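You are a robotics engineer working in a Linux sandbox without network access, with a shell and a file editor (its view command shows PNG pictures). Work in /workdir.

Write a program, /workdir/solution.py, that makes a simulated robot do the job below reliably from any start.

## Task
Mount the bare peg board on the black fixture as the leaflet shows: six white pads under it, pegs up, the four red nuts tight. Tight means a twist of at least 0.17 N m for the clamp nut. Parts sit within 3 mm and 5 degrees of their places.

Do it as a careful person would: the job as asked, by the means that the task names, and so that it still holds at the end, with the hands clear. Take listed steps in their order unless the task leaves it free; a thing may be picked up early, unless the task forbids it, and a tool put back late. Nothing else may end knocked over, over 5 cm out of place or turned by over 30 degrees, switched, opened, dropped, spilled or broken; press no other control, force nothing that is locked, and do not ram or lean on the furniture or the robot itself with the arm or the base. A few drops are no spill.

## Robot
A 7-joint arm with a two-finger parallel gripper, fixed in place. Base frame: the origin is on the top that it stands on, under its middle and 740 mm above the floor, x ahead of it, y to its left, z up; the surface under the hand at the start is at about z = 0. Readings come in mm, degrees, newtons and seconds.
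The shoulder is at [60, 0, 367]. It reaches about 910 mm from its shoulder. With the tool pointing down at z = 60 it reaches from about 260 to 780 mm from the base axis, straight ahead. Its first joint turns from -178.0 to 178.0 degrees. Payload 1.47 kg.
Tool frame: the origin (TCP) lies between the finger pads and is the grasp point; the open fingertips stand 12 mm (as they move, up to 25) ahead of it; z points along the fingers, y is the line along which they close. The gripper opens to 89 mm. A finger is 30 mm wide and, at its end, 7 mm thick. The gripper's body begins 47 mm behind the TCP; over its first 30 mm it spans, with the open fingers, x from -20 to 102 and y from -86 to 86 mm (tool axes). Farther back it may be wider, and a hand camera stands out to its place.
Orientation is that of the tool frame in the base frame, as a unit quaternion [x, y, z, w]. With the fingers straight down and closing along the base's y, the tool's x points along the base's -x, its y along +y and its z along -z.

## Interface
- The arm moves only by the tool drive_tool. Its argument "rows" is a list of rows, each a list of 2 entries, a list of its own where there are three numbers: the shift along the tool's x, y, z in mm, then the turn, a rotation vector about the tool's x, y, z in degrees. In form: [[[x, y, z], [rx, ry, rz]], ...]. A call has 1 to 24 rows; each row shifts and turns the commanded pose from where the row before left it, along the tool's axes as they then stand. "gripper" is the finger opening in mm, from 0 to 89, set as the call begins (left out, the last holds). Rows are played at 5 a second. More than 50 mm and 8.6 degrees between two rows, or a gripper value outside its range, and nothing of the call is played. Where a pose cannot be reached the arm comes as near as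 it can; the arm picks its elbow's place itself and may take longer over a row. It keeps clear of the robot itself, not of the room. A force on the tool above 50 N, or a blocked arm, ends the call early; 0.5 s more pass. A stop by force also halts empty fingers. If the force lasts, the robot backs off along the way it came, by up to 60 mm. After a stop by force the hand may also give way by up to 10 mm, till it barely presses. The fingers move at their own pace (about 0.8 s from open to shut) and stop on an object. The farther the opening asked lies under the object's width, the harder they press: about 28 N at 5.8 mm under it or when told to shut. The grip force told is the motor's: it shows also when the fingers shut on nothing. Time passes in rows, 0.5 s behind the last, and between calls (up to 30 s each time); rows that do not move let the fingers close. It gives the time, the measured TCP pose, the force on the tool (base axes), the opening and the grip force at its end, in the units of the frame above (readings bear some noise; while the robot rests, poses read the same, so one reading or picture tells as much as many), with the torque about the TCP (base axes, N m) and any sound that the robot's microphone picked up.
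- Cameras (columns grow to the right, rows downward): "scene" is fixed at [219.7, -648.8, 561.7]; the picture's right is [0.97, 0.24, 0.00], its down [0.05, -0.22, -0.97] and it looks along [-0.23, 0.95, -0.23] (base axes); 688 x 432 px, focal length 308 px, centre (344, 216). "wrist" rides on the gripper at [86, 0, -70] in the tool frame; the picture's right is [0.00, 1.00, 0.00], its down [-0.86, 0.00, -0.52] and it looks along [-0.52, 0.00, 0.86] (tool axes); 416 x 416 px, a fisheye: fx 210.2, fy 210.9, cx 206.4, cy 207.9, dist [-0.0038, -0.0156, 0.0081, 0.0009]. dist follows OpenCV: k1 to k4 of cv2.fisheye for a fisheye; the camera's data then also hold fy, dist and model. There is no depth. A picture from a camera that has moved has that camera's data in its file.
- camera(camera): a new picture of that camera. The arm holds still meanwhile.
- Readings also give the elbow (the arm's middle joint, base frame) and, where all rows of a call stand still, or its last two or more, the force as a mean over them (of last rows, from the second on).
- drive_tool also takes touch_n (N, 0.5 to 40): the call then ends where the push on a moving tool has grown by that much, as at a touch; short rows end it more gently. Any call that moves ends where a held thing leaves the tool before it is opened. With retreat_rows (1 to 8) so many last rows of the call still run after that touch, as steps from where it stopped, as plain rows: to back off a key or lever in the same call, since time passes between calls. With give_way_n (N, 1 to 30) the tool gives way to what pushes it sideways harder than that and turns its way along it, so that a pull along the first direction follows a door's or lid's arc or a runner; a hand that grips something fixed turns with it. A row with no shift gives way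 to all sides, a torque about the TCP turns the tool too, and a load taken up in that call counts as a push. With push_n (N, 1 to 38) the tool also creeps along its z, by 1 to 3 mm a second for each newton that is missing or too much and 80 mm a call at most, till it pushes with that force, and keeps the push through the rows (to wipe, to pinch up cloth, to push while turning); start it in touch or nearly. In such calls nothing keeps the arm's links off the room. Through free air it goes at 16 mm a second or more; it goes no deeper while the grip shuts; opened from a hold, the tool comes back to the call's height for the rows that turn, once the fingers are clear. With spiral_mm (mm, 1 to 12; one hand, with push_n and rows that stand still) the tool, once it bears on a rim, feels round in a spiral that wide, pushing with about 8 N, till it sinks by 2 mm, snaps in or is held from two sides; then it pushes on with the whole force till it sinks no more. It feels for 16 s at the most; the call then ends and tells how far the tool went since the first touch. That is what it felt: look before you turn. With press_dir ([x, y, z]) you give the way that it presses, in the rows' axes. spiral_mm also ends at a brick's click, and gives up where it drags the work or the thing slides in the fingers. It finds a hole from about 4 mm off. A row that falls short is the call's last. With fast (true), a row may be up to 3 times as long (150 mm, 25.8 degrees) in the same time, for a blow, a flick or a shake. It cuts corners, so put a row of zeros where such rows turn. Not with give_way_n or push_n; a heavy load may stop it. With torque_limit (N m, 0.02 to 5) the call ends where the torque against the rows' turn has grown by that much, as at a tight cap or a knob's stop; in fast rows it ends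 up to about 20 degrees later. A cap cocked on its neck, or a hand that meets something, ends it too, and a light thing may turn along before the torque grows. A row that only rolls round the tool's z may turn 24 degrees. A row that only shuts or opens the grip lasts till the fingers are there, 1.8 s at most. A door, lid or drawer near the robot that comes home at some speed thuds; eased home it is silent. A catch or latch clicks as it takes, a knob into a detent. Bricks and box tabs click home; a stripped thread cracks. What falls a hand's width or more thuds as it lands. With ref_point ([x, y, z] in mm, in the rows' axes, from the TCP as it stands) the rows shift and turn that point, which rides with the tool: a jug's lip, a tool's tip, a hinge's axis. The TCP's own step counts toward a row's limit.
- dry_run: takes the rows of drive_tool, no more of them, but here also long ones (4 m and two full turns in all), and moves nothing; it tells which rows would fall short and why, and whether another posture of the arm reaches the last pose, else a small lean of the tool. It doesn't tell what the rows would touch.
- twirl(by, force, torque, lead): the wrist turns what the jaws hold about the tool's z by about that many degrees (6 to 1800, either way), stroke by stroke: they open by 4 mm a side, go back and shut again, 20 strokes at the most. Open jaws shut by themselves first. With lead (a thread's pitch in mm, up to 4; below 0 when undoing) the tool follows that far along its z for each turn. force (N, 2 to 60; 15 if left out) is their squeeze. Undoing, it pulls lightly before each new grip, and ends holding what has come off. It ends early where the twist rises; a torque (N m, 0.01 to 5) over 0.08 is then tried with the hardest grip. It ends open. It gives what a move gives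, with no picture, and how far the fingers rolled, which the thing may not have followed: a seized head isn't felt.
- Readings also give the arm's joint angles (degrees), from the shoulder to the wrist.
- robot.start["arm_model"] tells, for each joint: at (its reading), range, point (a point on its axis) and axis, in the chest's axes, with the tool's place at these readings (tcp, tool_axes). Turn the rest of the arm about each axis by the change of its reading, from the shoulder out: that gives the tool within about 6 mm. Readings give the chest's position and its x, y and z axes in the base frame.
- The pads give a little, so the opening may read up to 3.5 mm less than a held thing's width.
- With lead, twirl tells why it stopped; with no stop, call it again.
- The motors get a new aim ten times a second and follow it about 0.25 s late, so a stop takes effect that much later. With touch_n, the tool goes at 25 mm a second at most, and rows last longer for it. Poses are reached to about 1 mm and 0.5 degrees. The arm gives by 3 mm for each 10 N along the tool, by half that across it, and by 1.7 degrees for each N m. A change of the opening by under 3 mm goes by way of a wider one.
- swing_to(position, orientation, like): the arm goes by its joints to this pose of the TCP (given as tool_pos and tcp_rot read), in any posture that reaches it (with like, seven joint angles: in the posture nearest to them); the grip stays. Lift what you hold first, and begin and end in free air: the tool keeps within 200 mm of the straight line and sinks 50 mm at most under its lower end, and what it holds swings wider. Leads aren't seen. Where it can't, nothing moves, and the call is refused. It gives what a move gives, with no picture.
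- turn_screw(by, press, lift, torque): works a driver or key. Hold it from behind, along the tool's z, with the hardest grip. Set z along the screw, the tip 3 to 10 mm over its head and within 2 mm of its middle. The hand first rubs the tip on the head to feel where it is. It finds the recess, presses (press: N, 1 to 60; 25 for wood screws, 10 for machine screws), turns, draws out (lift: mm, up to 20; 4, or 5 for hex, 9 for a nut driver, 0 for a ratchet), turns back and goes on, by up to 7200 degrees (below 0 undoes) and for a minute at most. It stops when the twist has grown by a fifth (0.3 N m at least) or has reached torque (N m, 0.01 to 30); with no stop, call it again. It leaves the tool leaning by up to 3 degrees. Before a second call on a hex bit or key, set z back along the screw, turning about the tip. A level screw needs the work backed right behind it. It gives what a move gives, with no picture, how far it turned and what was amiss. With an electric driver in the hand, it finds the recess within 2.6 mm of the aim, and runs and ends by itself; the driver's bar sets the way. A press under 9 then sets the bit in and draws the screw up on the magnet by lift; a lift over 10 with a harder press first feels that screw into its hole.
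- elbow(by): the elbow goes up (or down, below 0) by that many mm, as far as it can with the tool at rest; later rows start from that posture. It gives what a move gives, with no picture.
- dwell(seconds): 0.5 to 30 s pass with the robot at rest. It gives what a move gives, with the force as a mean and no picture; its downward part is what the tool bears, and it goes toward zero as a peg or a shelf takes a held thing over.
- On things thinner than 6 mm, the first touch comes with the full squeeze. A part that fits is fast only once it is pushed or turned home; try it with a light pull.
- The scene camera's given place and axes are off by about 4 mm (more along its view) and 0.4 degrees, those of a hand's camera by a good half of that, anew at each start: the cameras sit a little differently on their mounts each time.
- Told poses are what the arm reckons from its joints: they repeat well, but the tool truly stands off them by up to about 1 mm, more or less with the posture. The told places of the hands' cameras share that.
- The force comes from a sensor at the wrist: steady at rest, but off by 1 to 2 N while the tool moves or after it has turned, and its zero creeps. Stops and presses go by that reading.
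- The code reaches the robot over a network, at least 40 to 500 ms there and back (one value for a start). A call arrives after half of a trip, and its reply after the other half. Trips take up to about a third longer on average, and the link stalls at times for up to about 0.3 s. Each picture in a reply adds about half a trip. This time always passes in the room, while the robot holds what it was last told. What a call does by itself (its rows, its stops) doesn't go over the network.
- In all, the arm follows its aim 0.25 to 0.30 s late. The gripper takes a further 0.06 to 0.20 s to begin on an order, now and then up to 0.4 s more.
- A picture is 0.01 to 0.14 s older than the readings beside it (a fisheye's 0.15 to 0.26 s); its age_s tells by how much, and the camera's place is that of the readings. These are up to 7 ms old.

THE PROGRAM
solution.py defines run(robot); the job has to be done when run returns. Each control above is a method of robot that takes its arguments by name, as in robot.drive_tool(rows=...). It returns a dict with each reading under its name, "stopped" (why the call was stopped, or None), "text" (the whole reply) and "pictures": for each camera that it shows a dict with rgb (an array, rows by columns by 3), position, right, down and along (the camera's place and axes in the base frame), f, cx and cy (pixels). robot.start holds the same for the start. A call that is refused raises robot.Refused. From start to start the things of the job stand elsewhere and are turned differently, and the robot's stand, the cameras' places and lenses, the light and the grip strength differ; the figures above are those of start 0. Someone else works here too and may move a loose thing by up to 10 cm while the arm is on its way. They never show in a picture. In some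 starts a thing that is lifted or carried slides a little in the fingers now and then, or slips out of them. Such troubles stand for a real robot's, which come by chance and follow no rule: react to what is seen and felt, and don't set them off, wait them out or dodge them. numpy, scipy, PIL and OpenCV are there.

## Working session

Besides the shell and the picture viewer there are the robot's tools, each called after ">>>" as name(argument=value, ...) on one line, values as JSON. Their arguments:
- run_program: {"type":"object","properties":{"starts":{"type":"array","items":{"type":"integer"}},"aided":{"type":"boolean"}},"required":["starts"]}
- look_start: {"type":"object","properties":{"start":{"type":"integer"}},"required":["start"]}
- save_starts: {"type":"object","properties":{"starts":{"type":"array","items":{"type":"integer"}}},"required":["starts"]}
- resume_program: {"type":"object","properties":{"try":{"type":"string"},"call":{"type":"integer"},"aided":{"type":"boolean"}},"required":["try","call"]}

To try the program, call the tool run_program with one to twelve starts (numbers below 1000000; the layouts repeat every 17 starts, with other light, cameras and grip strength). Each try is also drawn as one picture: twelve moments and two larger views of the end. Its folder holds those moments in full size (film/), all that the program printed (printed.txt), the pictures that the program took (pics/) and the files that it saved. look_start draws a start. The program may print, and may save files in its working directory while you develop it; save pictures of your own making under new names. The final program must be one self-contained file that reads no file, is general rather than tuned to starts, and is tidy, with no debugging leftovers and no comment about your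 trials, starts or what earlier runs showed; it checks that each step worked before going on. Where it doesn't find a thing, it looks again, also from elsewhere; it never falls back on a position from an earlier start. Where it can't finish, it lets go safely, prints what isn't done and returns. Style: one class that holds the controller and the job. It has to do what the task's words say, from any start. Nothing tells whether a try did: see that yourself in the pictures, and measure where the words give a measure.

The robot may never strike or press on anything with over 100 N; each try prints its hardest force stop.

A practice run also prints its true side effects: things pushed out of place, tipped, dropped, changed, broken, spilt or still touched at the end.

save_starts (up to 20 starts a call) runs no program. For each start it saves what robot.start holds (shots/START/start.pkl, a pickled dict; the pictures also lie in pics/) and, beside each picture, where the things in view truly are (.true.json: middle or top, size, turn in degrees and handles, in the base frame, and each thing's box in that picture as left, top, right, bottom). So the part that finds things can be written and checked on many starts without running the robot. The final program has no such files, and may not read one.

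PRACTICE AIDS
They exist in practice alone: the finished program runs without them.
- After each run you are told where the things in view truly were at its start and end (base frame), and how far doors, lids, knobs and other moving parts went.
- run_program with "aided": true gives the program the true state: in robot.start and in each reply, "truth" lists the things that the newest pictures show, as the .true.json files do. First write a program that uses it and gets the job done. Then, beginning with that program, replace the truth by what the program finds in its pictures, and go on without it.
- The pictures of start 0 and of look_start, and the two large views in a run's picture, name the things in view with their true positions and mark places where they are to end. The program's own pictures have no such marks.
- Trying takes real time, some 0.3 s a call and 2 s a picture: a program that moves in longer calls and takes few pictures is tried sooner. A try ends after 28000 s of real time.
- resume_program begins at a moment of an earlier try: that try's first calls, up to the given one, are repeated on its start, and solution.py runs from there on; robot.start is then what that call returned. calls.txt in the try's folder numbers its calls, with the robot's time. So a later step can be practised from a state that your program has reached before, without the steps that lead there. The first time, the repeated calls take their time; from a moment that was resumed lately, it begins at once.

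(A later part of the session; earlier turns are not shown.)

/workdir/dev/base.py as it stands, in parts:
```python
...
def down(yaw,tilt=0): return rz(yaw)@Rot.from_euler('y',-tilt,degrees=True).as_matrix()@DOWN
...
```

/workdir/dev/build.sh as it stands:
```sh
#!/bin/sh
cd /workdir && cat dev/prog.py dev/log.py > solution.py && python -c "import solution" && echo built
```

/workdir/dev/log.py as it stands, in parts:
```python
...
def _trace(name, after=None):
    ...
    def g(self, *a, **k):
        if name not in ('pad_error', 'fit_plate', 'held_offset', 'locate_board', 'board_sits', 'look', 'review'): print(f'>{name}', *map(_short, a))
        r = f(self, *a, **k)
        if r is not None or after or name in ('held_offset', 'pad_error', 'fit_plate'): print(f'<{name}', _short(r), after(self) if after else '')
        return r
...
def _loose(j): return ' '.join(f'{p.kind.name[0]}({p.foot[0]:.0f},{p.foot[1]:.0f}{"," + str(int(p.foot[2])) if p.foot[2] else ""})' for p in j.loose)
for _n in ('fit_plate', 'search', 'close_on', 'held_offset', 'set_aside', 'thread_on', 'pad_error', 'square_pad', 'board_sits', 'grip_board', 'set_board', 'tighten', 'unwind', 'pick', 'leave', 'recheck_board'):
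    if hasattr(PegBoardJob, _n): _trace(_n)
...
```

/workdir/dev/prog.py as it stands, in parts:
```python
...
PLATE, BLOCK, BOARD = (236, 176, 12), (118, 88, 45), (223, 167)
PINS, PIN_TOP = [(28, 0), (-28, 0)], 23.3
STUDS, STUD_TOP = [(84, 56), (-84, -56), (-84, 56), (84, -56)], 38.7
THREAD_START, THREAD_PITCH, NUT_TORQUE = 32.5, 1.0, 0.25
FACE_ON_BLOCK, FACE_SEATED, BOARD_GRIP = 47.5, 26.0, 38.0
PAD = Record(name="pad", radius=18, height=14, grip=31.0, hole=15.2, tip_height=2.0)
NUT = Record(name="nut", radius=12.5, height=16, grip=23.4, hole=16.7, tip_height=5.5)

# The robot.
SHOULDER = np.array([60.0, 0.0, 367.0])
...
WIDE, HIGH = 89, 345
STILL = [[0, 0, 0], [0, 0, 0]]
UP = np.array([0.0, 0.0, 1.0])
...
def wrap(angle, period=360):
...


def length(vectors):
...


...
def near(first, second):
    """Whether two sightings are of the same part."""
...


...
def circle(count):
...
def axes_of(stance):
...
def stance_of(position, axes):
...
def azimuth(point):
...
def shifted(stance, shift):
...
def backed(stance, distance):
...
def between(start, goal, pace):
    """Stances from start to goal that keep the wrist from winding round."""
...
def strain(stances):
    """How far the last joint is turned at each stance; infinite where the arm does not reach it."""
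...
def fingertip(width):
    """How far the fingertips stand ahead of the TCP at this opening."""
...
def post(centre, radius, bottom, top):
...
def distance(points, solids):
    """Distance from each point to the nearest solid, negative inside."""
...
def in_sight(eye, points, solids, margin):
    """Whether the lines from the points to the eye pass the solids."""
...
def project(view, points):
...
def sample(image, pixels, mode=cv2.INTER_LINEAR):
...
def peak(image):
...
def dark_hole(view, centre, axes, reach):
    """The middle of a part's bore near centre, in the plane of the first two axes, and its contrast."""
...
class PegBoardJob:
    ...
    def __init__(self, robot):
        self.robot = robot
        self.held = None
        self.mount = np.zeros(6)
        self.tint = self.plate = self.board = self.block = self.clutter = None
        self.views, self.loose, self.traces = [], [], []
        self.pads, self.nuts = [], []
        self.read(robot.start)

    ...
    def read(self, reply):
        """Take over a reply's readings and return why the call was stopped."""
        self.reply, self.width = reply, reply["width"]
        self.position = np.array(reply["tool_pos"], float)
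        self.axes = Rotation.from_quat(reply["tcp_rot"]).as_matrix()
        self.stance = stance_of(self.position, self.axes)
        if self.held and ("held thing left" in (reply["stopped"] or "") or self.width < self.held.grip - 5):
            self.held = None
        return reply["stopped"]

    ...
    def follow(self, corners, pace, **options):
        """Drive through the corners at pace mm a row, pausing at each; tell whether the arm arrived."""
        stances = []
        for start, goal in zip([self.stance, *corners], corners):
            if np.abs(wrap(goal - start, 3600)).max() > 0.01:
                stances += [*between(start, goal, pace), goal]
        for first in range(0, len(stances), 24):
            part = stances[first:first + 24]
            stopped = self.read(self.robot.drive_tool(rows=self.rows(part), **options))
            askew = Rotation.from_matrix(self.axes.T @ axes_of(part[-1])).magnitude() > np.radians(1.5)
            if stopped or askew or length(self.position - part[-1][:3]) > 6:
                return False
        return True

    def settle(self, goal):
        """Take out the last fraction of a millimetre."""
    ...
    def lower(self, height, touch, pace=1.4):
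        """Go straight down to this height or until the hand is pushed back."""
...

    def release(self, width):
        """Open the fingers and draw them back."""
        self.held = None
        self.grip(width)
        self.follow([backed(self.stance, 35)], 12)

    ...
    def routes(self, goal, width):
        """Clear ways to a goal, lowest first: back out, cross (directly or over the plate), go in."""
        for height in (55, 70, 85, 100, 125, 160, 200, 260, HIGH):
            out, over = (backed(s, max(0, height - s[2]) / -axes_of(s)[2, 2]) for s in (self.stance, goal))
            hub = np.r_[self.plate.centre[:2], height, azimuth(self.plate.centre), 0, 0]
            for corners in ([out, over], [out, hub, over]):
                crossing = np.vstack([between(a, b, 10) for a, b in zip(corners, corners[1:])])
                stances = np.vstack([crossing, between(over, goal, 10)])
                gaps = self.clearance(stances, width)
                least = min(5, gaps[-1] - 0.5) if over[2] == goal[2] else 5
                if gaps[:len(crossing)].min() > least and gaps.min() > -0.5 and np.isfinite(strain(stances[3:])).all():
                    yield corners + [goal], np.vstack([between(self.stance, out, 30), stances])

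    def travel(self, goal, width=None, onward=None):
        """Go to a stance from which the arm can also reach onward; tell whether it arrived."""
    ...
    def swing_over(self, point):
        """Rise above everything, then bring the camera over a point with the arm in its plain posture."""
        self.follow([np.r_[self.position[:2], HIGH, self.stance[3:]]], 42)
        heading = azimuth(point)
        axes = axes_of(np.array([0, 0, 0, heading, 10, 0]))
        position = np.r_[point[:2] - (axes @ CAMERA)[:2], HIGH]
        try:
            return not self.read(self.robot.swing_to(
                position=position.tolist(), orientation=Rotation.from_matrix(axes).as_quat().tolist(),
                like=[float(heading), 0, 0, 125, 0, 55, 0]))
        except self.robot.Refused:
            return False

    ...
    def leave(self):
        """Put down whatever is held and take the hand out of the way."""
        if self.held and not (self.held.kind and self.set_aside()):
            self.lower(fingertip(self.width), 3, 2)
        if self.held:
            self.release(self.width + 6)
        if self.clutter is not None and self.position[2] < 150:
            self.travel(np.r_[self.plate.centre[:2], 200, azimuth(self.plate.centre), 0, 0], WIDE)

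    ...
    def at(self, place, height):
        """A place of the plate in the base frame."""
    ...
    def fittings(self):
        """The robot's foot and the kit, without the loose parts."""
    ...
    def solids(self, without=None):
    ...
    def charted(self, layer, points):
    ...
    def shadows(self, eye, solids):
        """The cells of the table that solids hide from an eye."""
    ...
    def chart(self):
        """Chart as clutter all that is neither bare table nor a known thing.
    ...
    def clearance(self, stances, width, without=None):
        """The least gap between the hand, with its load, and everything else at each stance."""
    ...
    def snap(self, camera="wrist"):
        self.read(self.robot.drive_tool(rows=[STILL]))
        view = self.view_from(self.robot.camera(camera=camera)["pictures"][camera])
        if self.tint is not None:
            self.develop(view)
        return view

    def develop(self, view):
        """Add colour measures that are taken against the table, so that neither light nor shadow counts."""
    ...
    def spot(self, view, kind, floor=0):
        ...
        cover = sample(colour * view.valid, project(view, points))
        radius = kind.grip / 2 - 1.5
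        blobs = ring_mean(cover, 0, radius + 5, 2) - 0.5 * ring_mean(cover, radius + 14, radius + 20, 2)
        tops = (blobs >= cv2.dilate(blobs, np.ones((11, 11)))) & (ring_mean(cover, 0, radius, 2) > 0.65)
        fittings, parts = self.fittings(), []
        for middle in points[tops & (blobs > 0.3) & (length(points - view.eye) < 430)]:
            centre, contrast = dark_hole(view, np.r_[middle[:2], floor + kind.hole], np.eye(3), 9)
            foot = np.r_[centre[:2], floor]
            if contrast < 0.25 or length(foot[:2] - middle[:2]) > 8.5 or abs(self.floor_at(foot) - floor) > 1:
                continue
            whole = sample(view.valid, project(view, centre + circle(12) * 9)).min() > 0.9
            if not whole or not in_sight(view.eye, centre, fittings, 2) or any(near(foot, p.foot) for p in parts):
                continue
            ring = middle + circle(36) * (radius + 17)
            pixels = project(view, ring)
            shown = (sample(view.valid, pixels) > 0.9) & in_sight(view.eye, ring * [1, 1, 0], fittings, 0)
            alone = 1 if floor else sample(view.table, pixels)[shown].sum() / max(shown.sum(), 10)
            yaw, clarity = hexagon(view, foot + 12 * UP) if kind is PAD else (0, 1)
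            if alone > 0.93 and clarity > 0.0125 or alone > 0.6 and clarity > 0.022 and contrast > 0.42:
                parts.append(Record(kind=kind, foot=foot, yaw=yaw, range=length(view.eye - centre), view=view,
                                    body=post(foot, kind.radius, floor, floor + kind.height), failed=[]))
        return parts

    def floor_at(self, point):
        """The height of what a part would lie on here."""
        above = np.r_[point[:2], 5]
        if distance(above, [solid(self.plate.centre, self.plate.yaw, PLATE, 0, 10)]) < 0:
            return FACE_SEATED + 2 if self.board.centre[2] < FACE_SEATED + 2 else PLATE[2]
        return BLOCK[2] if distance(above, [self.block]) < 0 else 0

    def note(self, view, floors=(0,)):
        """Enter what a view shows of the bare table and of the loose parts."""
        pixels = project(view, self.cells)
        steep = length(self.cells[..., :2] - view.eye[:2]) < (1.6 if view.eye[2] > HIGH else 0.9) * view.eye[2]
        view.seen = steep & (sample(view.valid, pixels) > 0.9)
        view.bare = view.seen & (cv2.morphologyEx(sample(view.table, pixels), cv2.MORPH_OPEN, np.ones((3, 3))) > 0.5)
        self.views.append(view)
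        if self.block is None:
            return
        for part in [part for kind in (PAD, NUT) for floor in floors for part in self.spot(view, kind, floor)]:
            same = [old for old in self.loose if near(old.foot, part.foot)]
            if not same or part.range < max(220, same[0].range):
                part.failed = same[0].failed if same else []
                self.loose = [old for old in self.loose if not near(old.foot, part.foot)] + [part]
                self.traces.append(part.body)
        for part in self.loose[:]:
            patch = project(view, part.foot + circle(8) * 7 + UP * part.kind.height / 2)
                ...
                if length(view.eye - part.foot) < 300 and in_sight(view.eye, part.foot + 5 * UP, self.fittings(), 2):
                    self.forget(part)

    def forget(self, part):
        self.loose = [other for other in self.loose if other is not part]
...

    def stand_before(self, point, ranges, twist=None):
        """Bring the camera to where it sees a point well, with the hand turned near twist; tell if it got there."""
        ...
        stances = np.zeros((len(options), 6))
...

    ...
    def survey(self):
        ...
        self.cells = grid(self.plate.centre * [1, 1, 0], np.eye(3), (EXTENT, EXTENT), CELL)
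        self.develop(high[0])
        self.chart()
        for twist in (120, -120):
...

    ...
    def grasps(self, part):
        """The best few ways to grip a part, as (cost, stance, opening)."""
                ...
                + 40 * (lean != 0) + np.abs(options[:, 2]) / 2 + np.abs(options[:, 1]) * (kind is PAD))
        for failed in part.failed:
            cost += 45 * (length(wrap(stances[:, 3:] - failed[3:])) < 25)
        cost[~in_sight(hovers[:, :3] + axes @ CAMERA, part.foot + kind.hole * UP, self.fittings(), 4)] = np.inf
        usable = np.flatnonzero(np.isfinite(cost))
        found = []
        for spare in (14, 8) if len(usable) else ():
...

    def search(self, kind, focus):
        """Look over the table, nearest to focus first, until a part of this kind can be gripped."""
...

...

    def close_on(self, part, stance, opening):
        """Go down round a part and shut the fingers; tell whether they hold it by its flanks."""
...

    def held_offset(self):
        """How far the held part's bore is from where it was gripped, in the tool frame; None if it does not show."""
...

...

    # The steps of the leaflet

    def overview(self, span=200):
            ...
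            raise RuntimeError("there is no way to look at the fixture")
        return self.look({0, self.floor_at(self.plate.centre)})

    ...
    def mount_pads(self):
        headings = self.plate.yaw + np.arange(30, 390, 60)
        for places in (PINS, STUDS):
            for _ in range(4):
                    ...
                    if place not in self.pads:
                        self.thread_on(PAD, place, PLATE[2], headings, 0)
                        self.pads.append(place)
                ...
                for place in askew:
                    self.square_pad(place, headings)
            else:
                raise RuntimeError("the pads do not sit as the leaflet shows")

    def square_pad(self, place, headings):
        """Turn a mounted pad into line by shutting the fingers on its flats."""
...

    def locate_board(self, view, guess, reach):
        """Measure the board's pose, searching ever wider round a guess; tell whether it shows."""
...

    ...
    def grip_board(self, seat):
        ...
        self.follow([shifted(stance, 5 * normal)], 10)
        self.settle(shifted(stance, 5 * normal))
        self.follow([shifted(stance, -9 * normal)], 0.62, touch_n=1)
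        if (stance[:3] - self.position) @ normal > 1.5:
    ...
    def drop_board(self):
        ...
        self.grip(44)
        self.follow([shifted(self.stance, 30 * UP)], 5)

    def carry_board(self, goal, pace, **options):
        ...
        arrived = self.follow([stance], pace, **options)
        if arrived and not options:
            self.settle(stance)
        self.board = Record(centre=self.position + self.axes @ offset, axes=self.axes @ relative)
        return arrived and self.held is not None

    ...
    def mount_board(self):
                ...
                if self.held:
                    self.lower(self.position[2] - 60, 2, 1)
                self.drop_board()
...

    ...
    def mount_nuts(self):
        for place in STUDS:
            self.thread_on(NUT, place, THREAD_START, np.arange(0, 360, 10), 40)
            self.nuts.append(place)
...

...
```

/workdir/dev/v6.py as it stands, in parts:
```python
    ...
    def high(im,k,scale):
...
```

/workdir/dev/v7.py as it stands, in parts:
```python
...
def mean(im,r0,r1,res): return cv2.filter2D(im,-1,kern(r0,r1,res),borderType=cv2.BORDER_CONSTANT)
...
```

View /tmp/m.png

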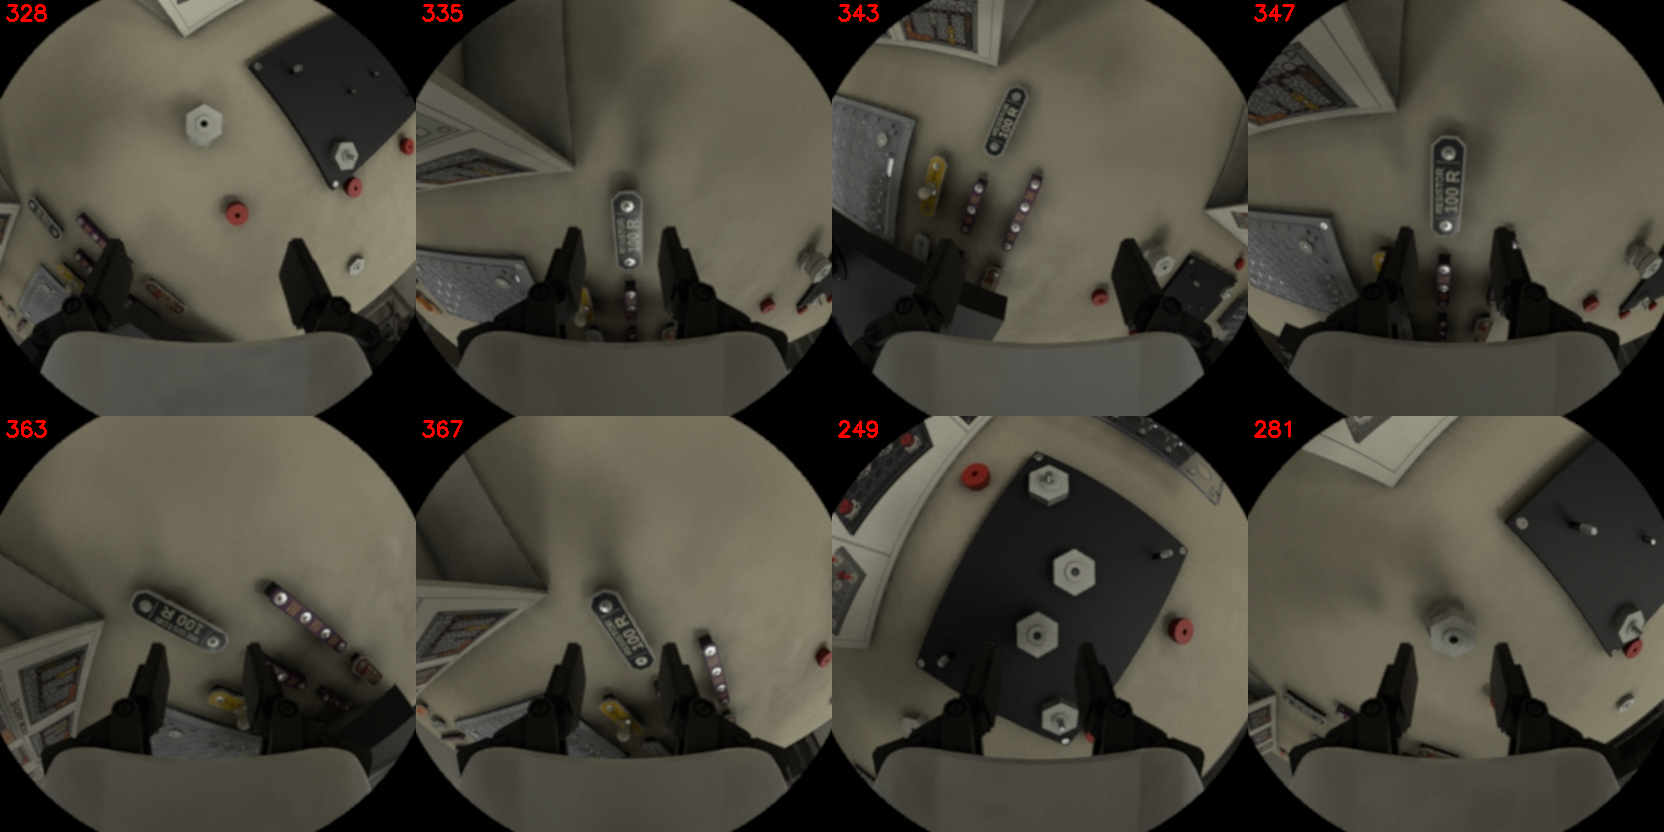

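```bash
cd /workdir; cp dev/prog.py dev/prog_v1.py; python - <<'E'
s=open('dev/prog.py').read()
def rep(a,b,n=1):
    global s
    assert s.count(a)==n,(a,s.count(a))
    s=s.replace(a,b)
def cut(a,b,new):
    global s
    i=s.index(a); j=s.index(b,i)
    s=s[:i]+new+s[j:]

rep('''THREAD_START, THREAD_PITCH, NUT_TORQUE = 32.5, 1.0, 0.25
''','''LEDGE, THREAD_START, THREAD_PITCH, NUT_TORQUE = 27.3, 32.5, 1.0, 0.25
''')
rep('''PAD = Record(name="pad", radius=18, height=14, grip=31.0, hole=15.2, tip_height=2.0)
NUT = Record(name="nut", radius=12.5, height=16, grip=23.4, hole=16.7, tip_height=5.5)
''','''PAD = Record(name="pad", radius=18, height=14, grip=31.0, hole=15.2, tip_height=2.0,
             seat=PLATE[2], slack=6, rests=(LEDGE, PLATE[2]), twist=0, headings=np.arange(30, 390, 60))
NUT = Record(name="nut", radius=12.5, height=16, grip=23.4, hole=16.7, tip_height=5.5,
             seat=THREAD_START, slack=3.5, rests=(THREAD_START,), twist=40, headings=np.arange(0, 360, 10))
''')
rep('''        self.held = None
        self.mount = np.zeros(6)
        self.tint = self.plate = self.board = self.block = self.clutter = None
        self.views, self.loose, self.traces = [], [], []
''','''        self.held = self.slipped = None
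        self.mount = np.zeros(6)
        self.tint = self.plate = self.board = self.block = self.cells = self.clutter = self.unseen = None
        self.views, self.loose, self.traces, self.misses = [], [], [], []
''')
cut('''        self.stance = stance_of(self.position, self.axes)
        if self.held and''','''    def release(self, width):''','''        self.stance = self.command = stance_of(self.position, self.axes)
        if self.held and ("held thing left" in (reply["stopped"] or "") or self.width < self.held.grip - 5):
            self.held, self.slipped = None, self.position * [1, 1, 0]
        return reply["stopped"]

    def rows(self, stances):
        rows, position, axes = [], self.command[:3], axes_of(self.command)
        for stance in stances:
            ahead = axes_of(stance)
            rows.append([((stance[:3] - position) @ axes).tolist(),
                         Rotation.from_matrix(axes.T @ ahead).as_rotvec(degrees=True).tolist()])
            position, axes = stance[:3], ahead
        return rows

    def follow(self, corners, pace, **options):
        """Drive through the corners at pace mm a row, pausing at each; tell whether the arm arrived.

        Each call lands a little off at random, so the commanded stance is tracked apart from the readings.
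        """
        stances = []
        for start, goal in zip([self.command, *corners], corners):
            if np.abs(goal - start).max() > 0.01:
                stances += [*between(start, goal, pace), goal]
        for first in range(0, len(stances), 24):
            part = stances[first:first + 24]
            stopped = self.read(self.robot.drive_tool(rows=self.rows(part), **options))
            miss = wrap(self.stance - part[-1])
            if stopped or length(miss[:3]) > 6 or length(miss[3:]) > 2:
                return False
            self.command = part[-1] + 0.3 * miss
        return True

    def hold(self, count, **options):
        """Play rows that stand still."""
        command = self.command
        if not self.read(self.robot.drive_tool(rows=[STILL] * count, **options)):
            self.command = command

    def go_to_height(self, height, pace, **options):
        return self.follow([np.r_[self.command[:2], height, self.command[3:]]], pace, **options)

    def grip(self, width):
        self.hold(5, gripper=width)

''')
rep("self.follow([backed(self.stance, 35)], 12)","self.follow([backed(self.command, 35)], 12)")
rep("for s in (self.stance, goal))\n            hub","for s in (self.command, goal))\n            hub")
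rep("np.vstack([between(self.stance, out, 30), stances])","np.vstack([between(self.command, out, 30), stances])")
rep("self.follow([np.r_[self.position[:2], HIGH, self.stance[3:]]], 42)","self.go_to_height(HIGH, 42)")
rep("            self.lower(fingertip(self.width), 3, 2)\n","            self.go_to_height(fingertip(self.width), 2, touch_n=3)\n")
rep('''        self.read(self.robot.drive_tool(rows=[STILL]))
''','''        self.hold(1)
''')
# spotting
rep('''            if contrast < 0.25 or length(foot[:2] - middle[:2]) > 8.5 or abs(self.floor_at(foot) - floor) > 1:
                continue
''','''            if contrast < 0.25 or length(foot[:2] - middle[:2]) > 8.5 or abs(self.floor_at(foot) - floor) > 1:
                continue
            top = sample(view.grey, project(view, foot + 12 * UP + circle(24) * 12))
            if kind is PAD and np.percentile(top, 20) < 0.5 * view.level or self.post_at(foot):
                continue
''')
rep("body=post(foot, kind.radius, floor, floor + kind.height), failed=[]))","body=post(foot, kind.radius, floor, floor + kind.height)))")
rep('''    def floor_at(self, point):''','''    def post_at(self, point):
        return any(length(self.at(place, point[2]) - point) < 12 for place in PINS + STUDS)

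    def floor_at(self, point):''')
cut("    def note(self, view, floors=(0,)):","    def stand_before(",'''    def note(self, view):
        """Enter what a view shows of the bare table and of the loose parts."""
        pixels = project(view, self.cells)
        steep = length(self.cells[..., :2] - view.eye[:2]) < (1.6 if view.eye[2] > HIGH else 0.9) * view.eye[2]
        view.seen = steep & (sample(view.valid, pixels) > 0.9)
        view.bare = view.seen & (cv2.morphologyEx(sample(view.table, pixels), cv2.MORPH_OPEN, np.ones((3, 3))) > 0.5)
        self.views.append(view)
        if self.block is None:
            return
        close = cv2.erode(np.uint8(view.seen), np.ones((11, 11))) & (length(self.cells - view.eye) < 300)
        self.unseen &= (close == 0) | self.shadows(view.eye, [self.block])
        for floor, kind in product((0, self.floor_at(self.plate.centre), BLOCK[2]), (PAD, NUT)):
            for part in self.spot(view, kind, floor):
                same = [old for old in self.loose if near(old.foot, part.foot)]
                if not same or part.range < max(220, same[0].range):
                    self.loose = [old for old in self.loose if not near(old.foot, part.foot)] + [part]
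                    self.traces.append(part.body)
        for part in self.loose[:]:
            patch = project(view, part.foot + circle(8) * 7 + UP * part.kind.height / 2)
            if part.view is not view and sample(view.table, patch).mean() > 0.8:
                if length(view.eye - part.foot) < 300 and in_sight(view.eye, part.foot + 5 * UP, self.fittings(), 2):
                    self.forget(part)
                    self.doubt(part.foot)

    def forget(self, part):
        self.loose = [other for other in self.loose if other is not part]

    def doubt(self, point):
        """A part has gone astray near this point, so the table round it counts as not yet searched."""
        self.unseen |= length(self.cells - point * [1, 1, 0]) < 130

    def look(self):
        view = self.snap()
        self.note(view)
        self.chart()
        return view

''')
rep('''        self.develop(high[0])
''','''        self.unseen = length(self.cells - self.plate.centre) < 420
        self.develop(high[0])
''')
rep('''        for failed in part.failed:
            cost += 45 * (length(wrap(stances[:, 3:] - failed[3:])) < 25)
''','''        missed = [stance for foot, stance in self.misses if near(foot, part.foot)]
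        for stance in missed:
            cost += 45 * (length(wrap(stances[:, 3:] - stance[3:])) < 25)
''')
rep('''        usable = np.flatnonzero(np.isfinite(cost))
''','''        usable = np.flatnonzero(np.isfinite(cost) & (len(missed) < 5))
''')
cut("    def search(self, kind, focus):","    def close_on(",'''    def plans(self, kind):
        return [(*grasp, part) for part in self.loose if part.kind is kind for grasp in self.grasps(part)]

    def search(self, kind):
        """Look over what is not yet searched, then over all the table again, until a part can be gripped."""
        for _ in range(2):
            for _ in range(24):
                room = self.unseen & (self.clutter[1] > 0) & (distance(self.cells + 70 * UP, self.fittings()) > 0)
                if room.sum() < 30:
                    break
                away = length(self.cells - self.plate.centre) + length(self.cells - self.position) / 2
                target = self.cells[peak(cv2.blur(np.float32(room), (25, 25)) * room * np.exp(-away / 200))]
                self.unseen &= length(self.cells - target) > 50
                if self.stand_before(target + self.floor_at(target) * UP, (230, 280, 190)):
                    self.look()
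                    if self.plans(kind):
                        return
            self.unseen = length(self.cells - self.plate.centre) < 500
        raise RuntimeError(f"no {kind.name} is to be found within reach")

    def pick(self, kind):
        """Grip a loose part after a last look at it from just above; remember a try that fails."""
        plans = self.plans(kind)
        if not plans:
            return self.search(kind)
        _, stance, opening, part = min(plans, key=lambda plan: plan[0])
        if self.travel(backed(stance, 45), opening, onward=stance):
            view = self.look()
            for seen in self.loose:
                if seen.view is view and seen.kind is kind and near(seen.foot, part.foot):
                    for _, better, opening in self.grasps(seen)[:1]:
                        hover = backed(better, 45)
                        if length(hover[:3] - self.position) < 15 and length(wrap(better[3:] - stance[3:])) < 25:
                            self.follow([hover], 10, gripper=opening)
                            if self.close_on(seen, better, opening):
                                self.misses = [miss for miss in self.misses if not near(miss[0], part.foot)]
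                                return self.forget(seen)
                    break
        self.misses.append((part.foot, stance))

''')
rep('''                self.forget(part)
                return True
        self.release(opening)''','''                return True
        self.release(opening)''')
cut("    def held_offset(self):","    # The steps of the leaflet",'''    def held_slide(self):
        """How far the held part's bore lies along the fingers from where it was gripped; None if it is not there."""
        expected = self.position + self.axes @ (self.held.foot - self.held.kind.hole * UP)
        centre, contrast = dark_hole(self.snap(), expected, self.axes, 7)
        sound = self.held and contrast > 0.25 and length(centre - expected) < 3.5
        return (centre - expected) @ self.axes[:, 0] if sound else None

    def set_aside(self):
        """Put the held part down on a free spot where it is easy to grip; tell whether that worked."""
        kind, spots = self.held.kind, self.cells[::5, ::5].reshape(-1, 3)
        room = np.minimum(self.charted(self.clutter[0], spots), distance(spots + 10 * UP, self.solids()))
        reach = length(spots[:, :2] - SHOULDER[:2])
        good = (room > 40) & (reach > 300) & (reach < 640)
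        spots, room = spots[good], room[good]
        for spot in spots[np.argsort(length(spots - self.position) - 6 * np.minimum(room, 75))[:40:2]]:
            for twist in (wrap(self.stance[3] - azimuth(self.stance)), 0, 60, -60):
                stance = np.r_[spot, azimuth(spot) + twist, self.stance[4:]]
                stance[:3] -= axes_of(stance) @ self.held.foot
                above = shifted(stance, 25 * UP)
                if self.clearance(np.array([stance, above]), kind.grip + 14).min() > 6 and strain(stance) < 140:
                    if self.travel(above, onward=stance):
                        self.go_to_height(stance[2] - 5, 1.4, touch_n=3)
                        if self.held and self.position[2] < stance[2] + 9:
                            self.release(kind.grip + 14)
                            self.look()
                            self.doubt(spot)
                            return True
                        break
                if not self.held:
                    return False
            if not self.held:
                return False
        return False

    def trace_slip(self, kind, place):
        """See where a part that slipped has come to rest; if that is on its post, grip it there."""
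        point, self.slipped = self.slipped, None
        self.release(kind.grip + 14)
        if self.stand_before(point + self.floor_at(point) * UP, (190, 230, 270)):
            self.look()
        self.doubt(point)
        found = any(part.kind is kind and length(part.foot - point) < 60 for part in self.loose)
        if length(self.at(place, 0) - point) < 25 and not found:
            any(self.grip_on_post(kind, place, rest) for rest in kind.rests)

    def fetch(self, kind, place):
        """End with a part of this kind held upright."""
        for _ in range(24):
            if self.slipped is not None:
                self.trace_slip(kind, place)
            elif not self.held:
                self.pick(kind)
            elif self.held.upright:
                return
            elif not self.set_aside() and self.held:
                raise RuntimeError(f"there is no room to regrip a {kind.name}")
        raise RuntimeError(f"no {kind.name} could be gripped")

    def stance_on(self, kind, place, height):
        """The upright stance over a post whose heading leaves most room and suits the wrist."""
        point = self.at(place, height)
        stances = np.array([[*point, self.plate.yaw + heading, 0, 0] for heading in kind.headings])
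        held, self.held = self.held, None
        room = np.minimum(self.clearance(stances, kind.grip + 12), 1)
        self.held = held
        cost = np.abs(wrap(stances[:, 3] - azimuth(point) - kind.twist)) + strain(stances) / 100 - 50 * room
        return stances[cost.argmin()]

    def grip_on_post(self, kind, place, rest):
        """Shut the fingers on a part that rests on a post at this height, which turns a pad into line."""
        stance = self.stance_on(kind, place, rest + kind.tip_height + fingertip(kind.grip))
        part = Record(kind=kind, foot=self.at(place, rest))
        return self.travel(backed(stance, 40), kind.grip + 12, stance) and self.close_on(part, stance, kind.grip + 12)

    def feel_down(self, kind, stance):
        """Lower the held part to a stance, feeling round for the bore where it catches; tell whether it is down."""
        self.go_to_height(stance[2] - 6, 1.4, touch_n=6)
        for _ in range(3):
            if self.held and self.position[2] > stance[2] + kind.slack:
                self.read(self.robot.drive_tool(rows=[STILL] * 3, push_n=8, spiral_mm=4))
        return self.held and abs(self.position[2] - stance[2]) < kind.slack and near(self.position, stance[:3])

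    def thread_on(self, kind, place):
        """Fetch a part and slide it down a pin or stud."""
        top = PIN_TOP if place in PINS else STUD_TOP
        for _ in range(6):
            self.fetch(kind, place)
            stance = self.stance_on(kind, place, kind.seat + self.held.foot[2])
            above = shifted(stance, (top - kind.seat + 10) * UP)
            on_post = length(self.position[:2] - stance[:2]) < 3
            if not on_post and self.travel(above, onward=stance):
                slide = self.held_slide()
                if slide is not None:
                    aside = (self.held.foot[0] + slide) * axes_of(above)[:, 0]
                    on_post = self.follow([shifted(above, -aside - 5 * UP)], 10)
            if on_post and self.held:
                if self.feel_down(kind, stance):
                    return
                self.go_to_height(above[2], 6)
            if self.held:
                self.held.upright = False
        raise RuntimeError(f"a {kind.name} does not go on")

''')
rep("        return self.look({0, self.floor_at(self.plate.centre)})","        return self.look()")
rep('''        headings = self.plate.yaw + np.arange(30, 390, 60)
''','')
rep("self.thread_on(PAD, place, PLATE[2], headings, 0)","self.thread_on(PAD, place)")
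rep('''                    self.square_pad(place, headings)
''','''                    if self.grip_on_post(PAD, place, PAD.seat):
                        self.release(PAD.grip + 12)
''')
cut("    def square_pad(","    def locate_board(","")
rep('''        self.settle(shifted(stance, 5 * normal))
''','')
rep("self.follow([shifted(self.stance, 30 * UP)], 5)","self.go_to_height(self.position[2] + 30, 5)")
rep('''        self.held = None
        self.grip(44)''','''        self.held = self.slipped = None
        self.grip(44)''')
rep('''        if arrived and not options:
            self.settle(stance)
''','')
rep("self.lower(self.position[2] - 60, 2, 1)","self.go_to_height(self.position[2] - 60, 1, touch_n=2)")
rep("self.thread_on(NUT, place, THREAD_START, np.arange(0, 360, 10), 40)","self.thread_on(NUT, place)")
open('dev/prog.py','w').write(s)
E
grep -n "self.lower\|settle\|failed" dev/prog.py; sed -i "s/'held_offset'/'held_slide'/g; s/'square_pad'/'grip_on_post', 'trace_slip', 'feel_down'/" dev/log.py; sh dev/build.sh
```

```text
built
```

>>> run_program(starts=[15,1], aided=true)

```text
start 15: the program ran to its end; ended at 456 s after 191 calls; force stops 0; side effects: none; picture: runs/015_start15/film.png
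truly, at the start (base frame, mm): spacer pad middle [479.0, 101.0, 7.0], turned -96.0 degrees; spacer pad middle [364.0, 279.0, 7.0], turned 97.0 degrees; spacer pad middle [381.0, -2.0, 7.0], turned -136.0 degrees; spacer pad middle [283.0, 260.0, 7.0], turned 61.0 degrees; spacer pad middle [380.0, 70.0, 7.0], turned -12.0 degrees; spacer pad middle [275.0, 393.0, 7.0], turned -101.0 degrees; bare peg board middle [785.0, 240.0, 47.0], turned 0.0 degrees; clamp nut middle [422.0, 135.0, 8.0], turned 90.0 degrees; clamp nut middle [280.0, 207.0, 8.0], turned -100.0 degrees; clamp nut middle [577.0, 361.0, 8.0], turned 126.0 degrees; clamp nut middle [554.0, 117.0, 8.0], turned -71.0 degrees; fixture leaflet middle [572.0, 499.0, 133.0], turned 1.0 degrees
truly, at the end (base frame, mm): spacer pad middle [538.0, 240.0, 19.0], turned -60.0 degrees; spacer pad middle [426.0, 184.0, 19.0], turned 120.0 degrees; spacer pad middle [595.0, 296.0, 19.0], turned -120.0 degrees; spacer pad middle [426.0, 296.0, 19.0], turned 60.0 degrees; spacer pad middle [482.0, 240.0, 19.0], turned 0.0 degrees; spacer pad middle [594.0, 184.0, 19.0], turned -180.0 degrees; bare peg board middle [510.0, 239.0, 26.0], turned 0.0 degrees; clamp nut middle [594.0, 296.0, 34.0], turned 119.0 degrees; clamp nut middle [280.0, 207.0, 8.0], turned -100.0 degrees; clamp nut middle [577.0, 361.0, 8.0], turned 126.0 degrees; clamp nut middle [554.0, 117.0, 8.0], turned -71.0 degrees; fixture leaflet middle [572.0, 499.0, 133.0], turned 1.0 degrees; brown led block middle [120.0, 165.0, 13.0], turned 0.0 degrees
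, 150, -3, -12, 52]   
>recheck_board
    #170 drive 6 {'gripper': 89} t=287.1 p=[447.2, 205.5, 133.2] w=88.3 g=0.0 F=[0.1, 0.3, -0.3] j=[18, 12, 9, 144, -6, 14, 5]   
    #172 camera
<locate_board True board [510.8 239.   25.6] [ 0.  -0.  -0.2] 0.97
<recheck_board view 
<fit_plate None 
<board_sits True 
>thread_on nut (84, 56)
>pick nut
    #174 drive 5 {'gripper': 37.4} t=291.5 p=[341.6, 127.4, 75.7] w=37.1 g=0.1 F=[-0.1, 0.6, -0.2] j=[14, 10, 8, 161, -7, 10, -1]   
    #176 camera
<look view n(578,361) n(281,207) n(555,116) n(342,127)
    #177 drive 2 {'gripper': 37.4} t=294.1 p=[341.6, 127.6, 75.7] w=37.1 g=0.0 F=[-0.1, 0.3, -0.2] j=[14, 10, 8, 161, -7, 10, -1]   
>close_on nut@[341.7 127.4   0. ] [341.7 127.4  30.4  30.    0.    0. ] 37.4
    #178 drive 17 {'touch_n': 5} t=298.2 p=[342.0, 127.0, 30.3] w=37.1 g=0.0 F=[-0.2, 0.4, 0.2] j=[21, 22, 0, 158, -12, 0, 3]   
    #179 drive 5 {'gripper': 0} t=300.3 p=[342.0, 127.0, 30.5] w=24.3 g=28.0 F=[0.0, 0.2, 0.4] j=[21, 22, 0, 158, -12, 0, 3]   
<close_on True 
    #181 drive 17  t=304.5 p=[594.6, 296.6, 79.7] w=24.0 g=27.5 F=[0.0, 0.0, 0.3] j=[17, 48, 15, 91, -17, 43, -31]   
    #183 camera
<held_slide -0.8 
    #184 drive 2  t=306.6 p=[595.4, 296.1, 74.7] w=24.0 g=27.8 F=[0.2, 0.2, -0.3] j=[17, 49, 15, 91, -17, 43, -31]   
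>feel_down nut [595.  295.6  63.   70.    0.    0. ]
    #185 drive 14 {'touch_n': 6} t=309.8 p=[594.5, 296.5, 63.0] w=23.2 g=28.5 F=[-0.4, 0.2, 0.3] j=[17, 50, 14, 91, -17, 42, -31] stopped in row 12: the force on the tool changed by as much as was asked; the commanded po  
<feel_down True 
>tighten
    #186 twirl 0 {'by': 1200, 'force': 15, 'torque': 0.25, 'lead': 1.0} t=371.2 p=[594.2, 295.6, 60.9] w=35.2 g=0.1 F=[0.6, 0.3, -0.5] j=[51, 53, -27, 90, 32, 45, 161]  1120.0 
    #187 twirl 0 {'by': 1200, 'force': 15, 'torque': 0.25, 'lead': 1.0} t=448.9 p=[594.1, 295.8, 59.2] w=35.2 g=0.0 F=[0.3, 0.0, -0.5] j=[41, 50, -15, 91, 17, 41, 101] the twist at the wrist rose to the torque asked for 1044.0 
<tighten False 
    #188 drive 5 {'gripper': 37.4} t=450.6 p=[594.1, 295.8, 59.1] w=37.6 g=0.0 F=[0.2, 0.1, -0.4] j=[41, 50, -15, 91, 17, 41, 101]   
    #189 drive 4  t=452.1 p=[594.4, 295.7, 94.2] w=37.6 g=0.0 F=[-0.3, -0.2, -0.5] j=[42, 46, -16, 92, 16, 44, 102]   
Not done: the four nuts, the last check (a nut does not come tight).
>leave
    #191 drive 17 {'gripper': 89} t=456.2 p=[511.0, 239.4, 200.1] w=88.8 g=0.0 F=[-0.4, -0.1, -0.5] j=[25, 17, 3, 117, -1, 46, 1]   
real seconds 593

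start 1: the program ran to its end; ended at 554 s after 270 calls; force stops 0; side effects: none; picture: runs/015_start1/film.png
truly, at the start (base frame, mm): spacer pad middle [488.0, 79.0, 7.0], turned 105.0 degrees; spacer pad middle [196.0, 276.0, 7.0], turned -71.0 degrees; spacer pad middle [278.0, 329.0, 7.0], turned -128.0 degrees; spacer pad middle [496.0, 147.0, 7.0], turned -152.0 degrees; spacer pad middle [363.0, 36.0, 7.0], turned -34.0 degrees; spacer pad middle [347.0, 359.0, 7.0], turned -143.0 degrees; bare peg board middle [785.0, 290.0, 47.0], turned 0.0 degrees; clamp nut middle [587.0, 390.0, 8.0], turned -67.0 degrees; clamp nut middle [323.0, 272.0, 8.0], turned -130.0 degrees; clamp nut middle [666.0, 330.0, 8.0], turned 141.0 degrees; clamp nut middle [649.0, 216.0, 8.0], turned 151.0 degrees; four-stud bridge middle [120.0, 335.0, 12.0], turned 0.0 degrees; brown led block middle [120.0, 215.0, 13.0], turned 0.0 degrees; three-stud bridge middle [65.0, 320.0, 12.0], turned 0.0 degrees; fixture leaflet middle [579.0, 561.0, 133.0], turned 4.0 degrees; black resistor block middle [65.0, 425.0, 12.0], turned 0.0 degrees
truly, at the end (base frame, mm): spacer pad middle [538.0, 290.0, 19.0], turned 120.0 degrees; spacer pad middle [594.0, 234.0, 19.0], turned -120.0 degrees; spacer pad middle [426.0, 234.0, 19.0], turned 179.0 degrees; spacer pad middle [594.0, 346.0, 19.0], turned -60.0 degrees; spacer pad middle [426.0, 346.0, 19.0], turned 0.0 degrees; spacer pad middle [482.0, 290.0, 19.0], turned 180.0 degrees; bare peg board middle [509.0, 290.0, 27.0], turned 0.0 degrees; clamp nut middle [587.0, 390.0, 8.0], turned -67.0 degrees; clamp nut middle [594.0, 346.0, 35.0], turned -42.0 degrees; clamp nut middle [666.0, 330.0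, 8.0], turned 141.0 degrees; clamp nut middle [649.0, 216.0, 8.0], turned 151.0 degrees; fixture leaflet middle [579.0, 561.0, 133.0], turned 4.0 degrees; brown led block middle [120.0, 215.0, 13.0], turned 0.0 degrees
.3] 1.10
<recheck_board view 
<fit_plate plate [510.1 287.6  12. ] -0.16 mount [1.8 0.3 4.7] [-0. -1.  0.] 
<board_sits True 
>thread_on nut (84, 56)
>pick nut
    #252 drive 5 {'gripper': 37.4} t=381.6 p=[322.7, 270.6, 75.5] w=37.2 g=0.2 F=[0.1, -0.5, -0.1] j=[49, 17, -3, 147, 2, 16, 0]   
    #254 camera
<look view n(587,388) n(666,328) n(649,214) n(323,271) p(413,234,28)
    #255 drive 2 {'gripper': 37.4} t=384.1 p=[323.0, 270.6, 75.6] w=37.2 g=0.1 F=[0.0, -0.4, -0.1] j=[49, 17, -3, 147, 2, 16, -1]   
>close_on nut@[322.8 271.    0. ] [322.8 271.   30.4  45.    0.    0. ] 37.4
    #256 drive 17 {'touch_n': 5} t=388.1 p=[323.2, 270.9, 30.4] w=37.2 g=0.0 F=[0.1, 0.0, 0.0] j=[48, 26, -1, 146, 3, 8, -2]   
    #257 drive 5 {'gripper': 0} t=390.1 p=[323.2, 270.8, 30.5] w=24.8 g=27.4 F=[-0.1, 0.0, 0.0] j=[48, 26, -1, 146, 3, 8, -2]   
<close_on True 
    #259 drive 15  t=393.8 p=[594.4, 344.3, 78.7] w=24.8 g=27.5 F=[0.0, -0.1, -0.6] j=[31, 51, 2, 84, -2, 45, -36]   
    #261 camera
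<held_slide -0.0 
    #262 drive 2  t=395.9 p=[593.8, 344.8, 74.3] w=24.8 g=27.6 F=[0.1, -0.1, -0.4] j=[31, 52, 2, 83, -2, 46, -36]   
>feel_down nut [594.2 344.4  63.   69.9   0.    0. ]
    #263 drive 14 {'touch_n': 6} t=399.2 p=[594.8, 344.4, 62.9] w=24.8 g=28.0 F=[-0.1, -0.1, 0.6] j=[31, 53, 2, 82, -2, 45, -36] stopped in row 13: the force on the tool changed by as much as was asked; the commanded po  
<feel_down True 
>tighten
    #264 twirl 0 {'by': 1200, 'force': 15, 'torque': 0.25, 'lead': 1.0} t=462.7 p=[594.8, 344.8, 62.3] w=37.5 g=0.1 F=[0.0, 0.0, -0.7] j=[54, 57, -28, 82, 32, 48, 166]  1120.0 
    #265 twirl 0 {'by': 1200, 'force': 15, 'torque': 0.25, 'lead': 1.0} t=523.7 p=[595.0, 345.2, 61.4] w=37.2 g=0.0 F=[-0.3, -0.1, -0.4] j=[53, 57, -27, 83, 31, 47, 167]  900.0 
    #266 twirl 0 {'by': 1200, 'force': 15, 'torque': 0.25, 'lead': 1.0} t=547.0 p=[594.0, 345.4, 60.9] w=37.5 g=0.1 F=[-0.1, -0.1, 0.2] j=[41, 53, -11, 84, 12, 43, 89] the twist at the wrist rose to the torque asked for 82.0 
<tighten False 
    #267 drive 5 {'gripper': 37.4} t=548.6 p=[594.0, 345.4, 60.9] w=37.5 g=0.1 F=[0.0, 0.0, 0.3] j=[41, 53, -11, 84, 12, 43, 89]   
    #268 drive 4  t=550.0 p=[593.4, 345.2, 96.4] w=37.5 g=0.0 F=[-0.2, -0.4, 0.2] j=[42, 49, -12, 85, 12, 46, 89]   
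Not done: the four nuts, the last check (a nut does not come tight).
>leave
    #270 drive 15 {'gripper': 89} t=553.7 p=[510.2, 288.4, 199.7] w=88.7 g=0.1 F=[0.1, -0.3, 0.2] j=[27, 21, 6, 111, -3, 48, 2]   
real seconds 697
```

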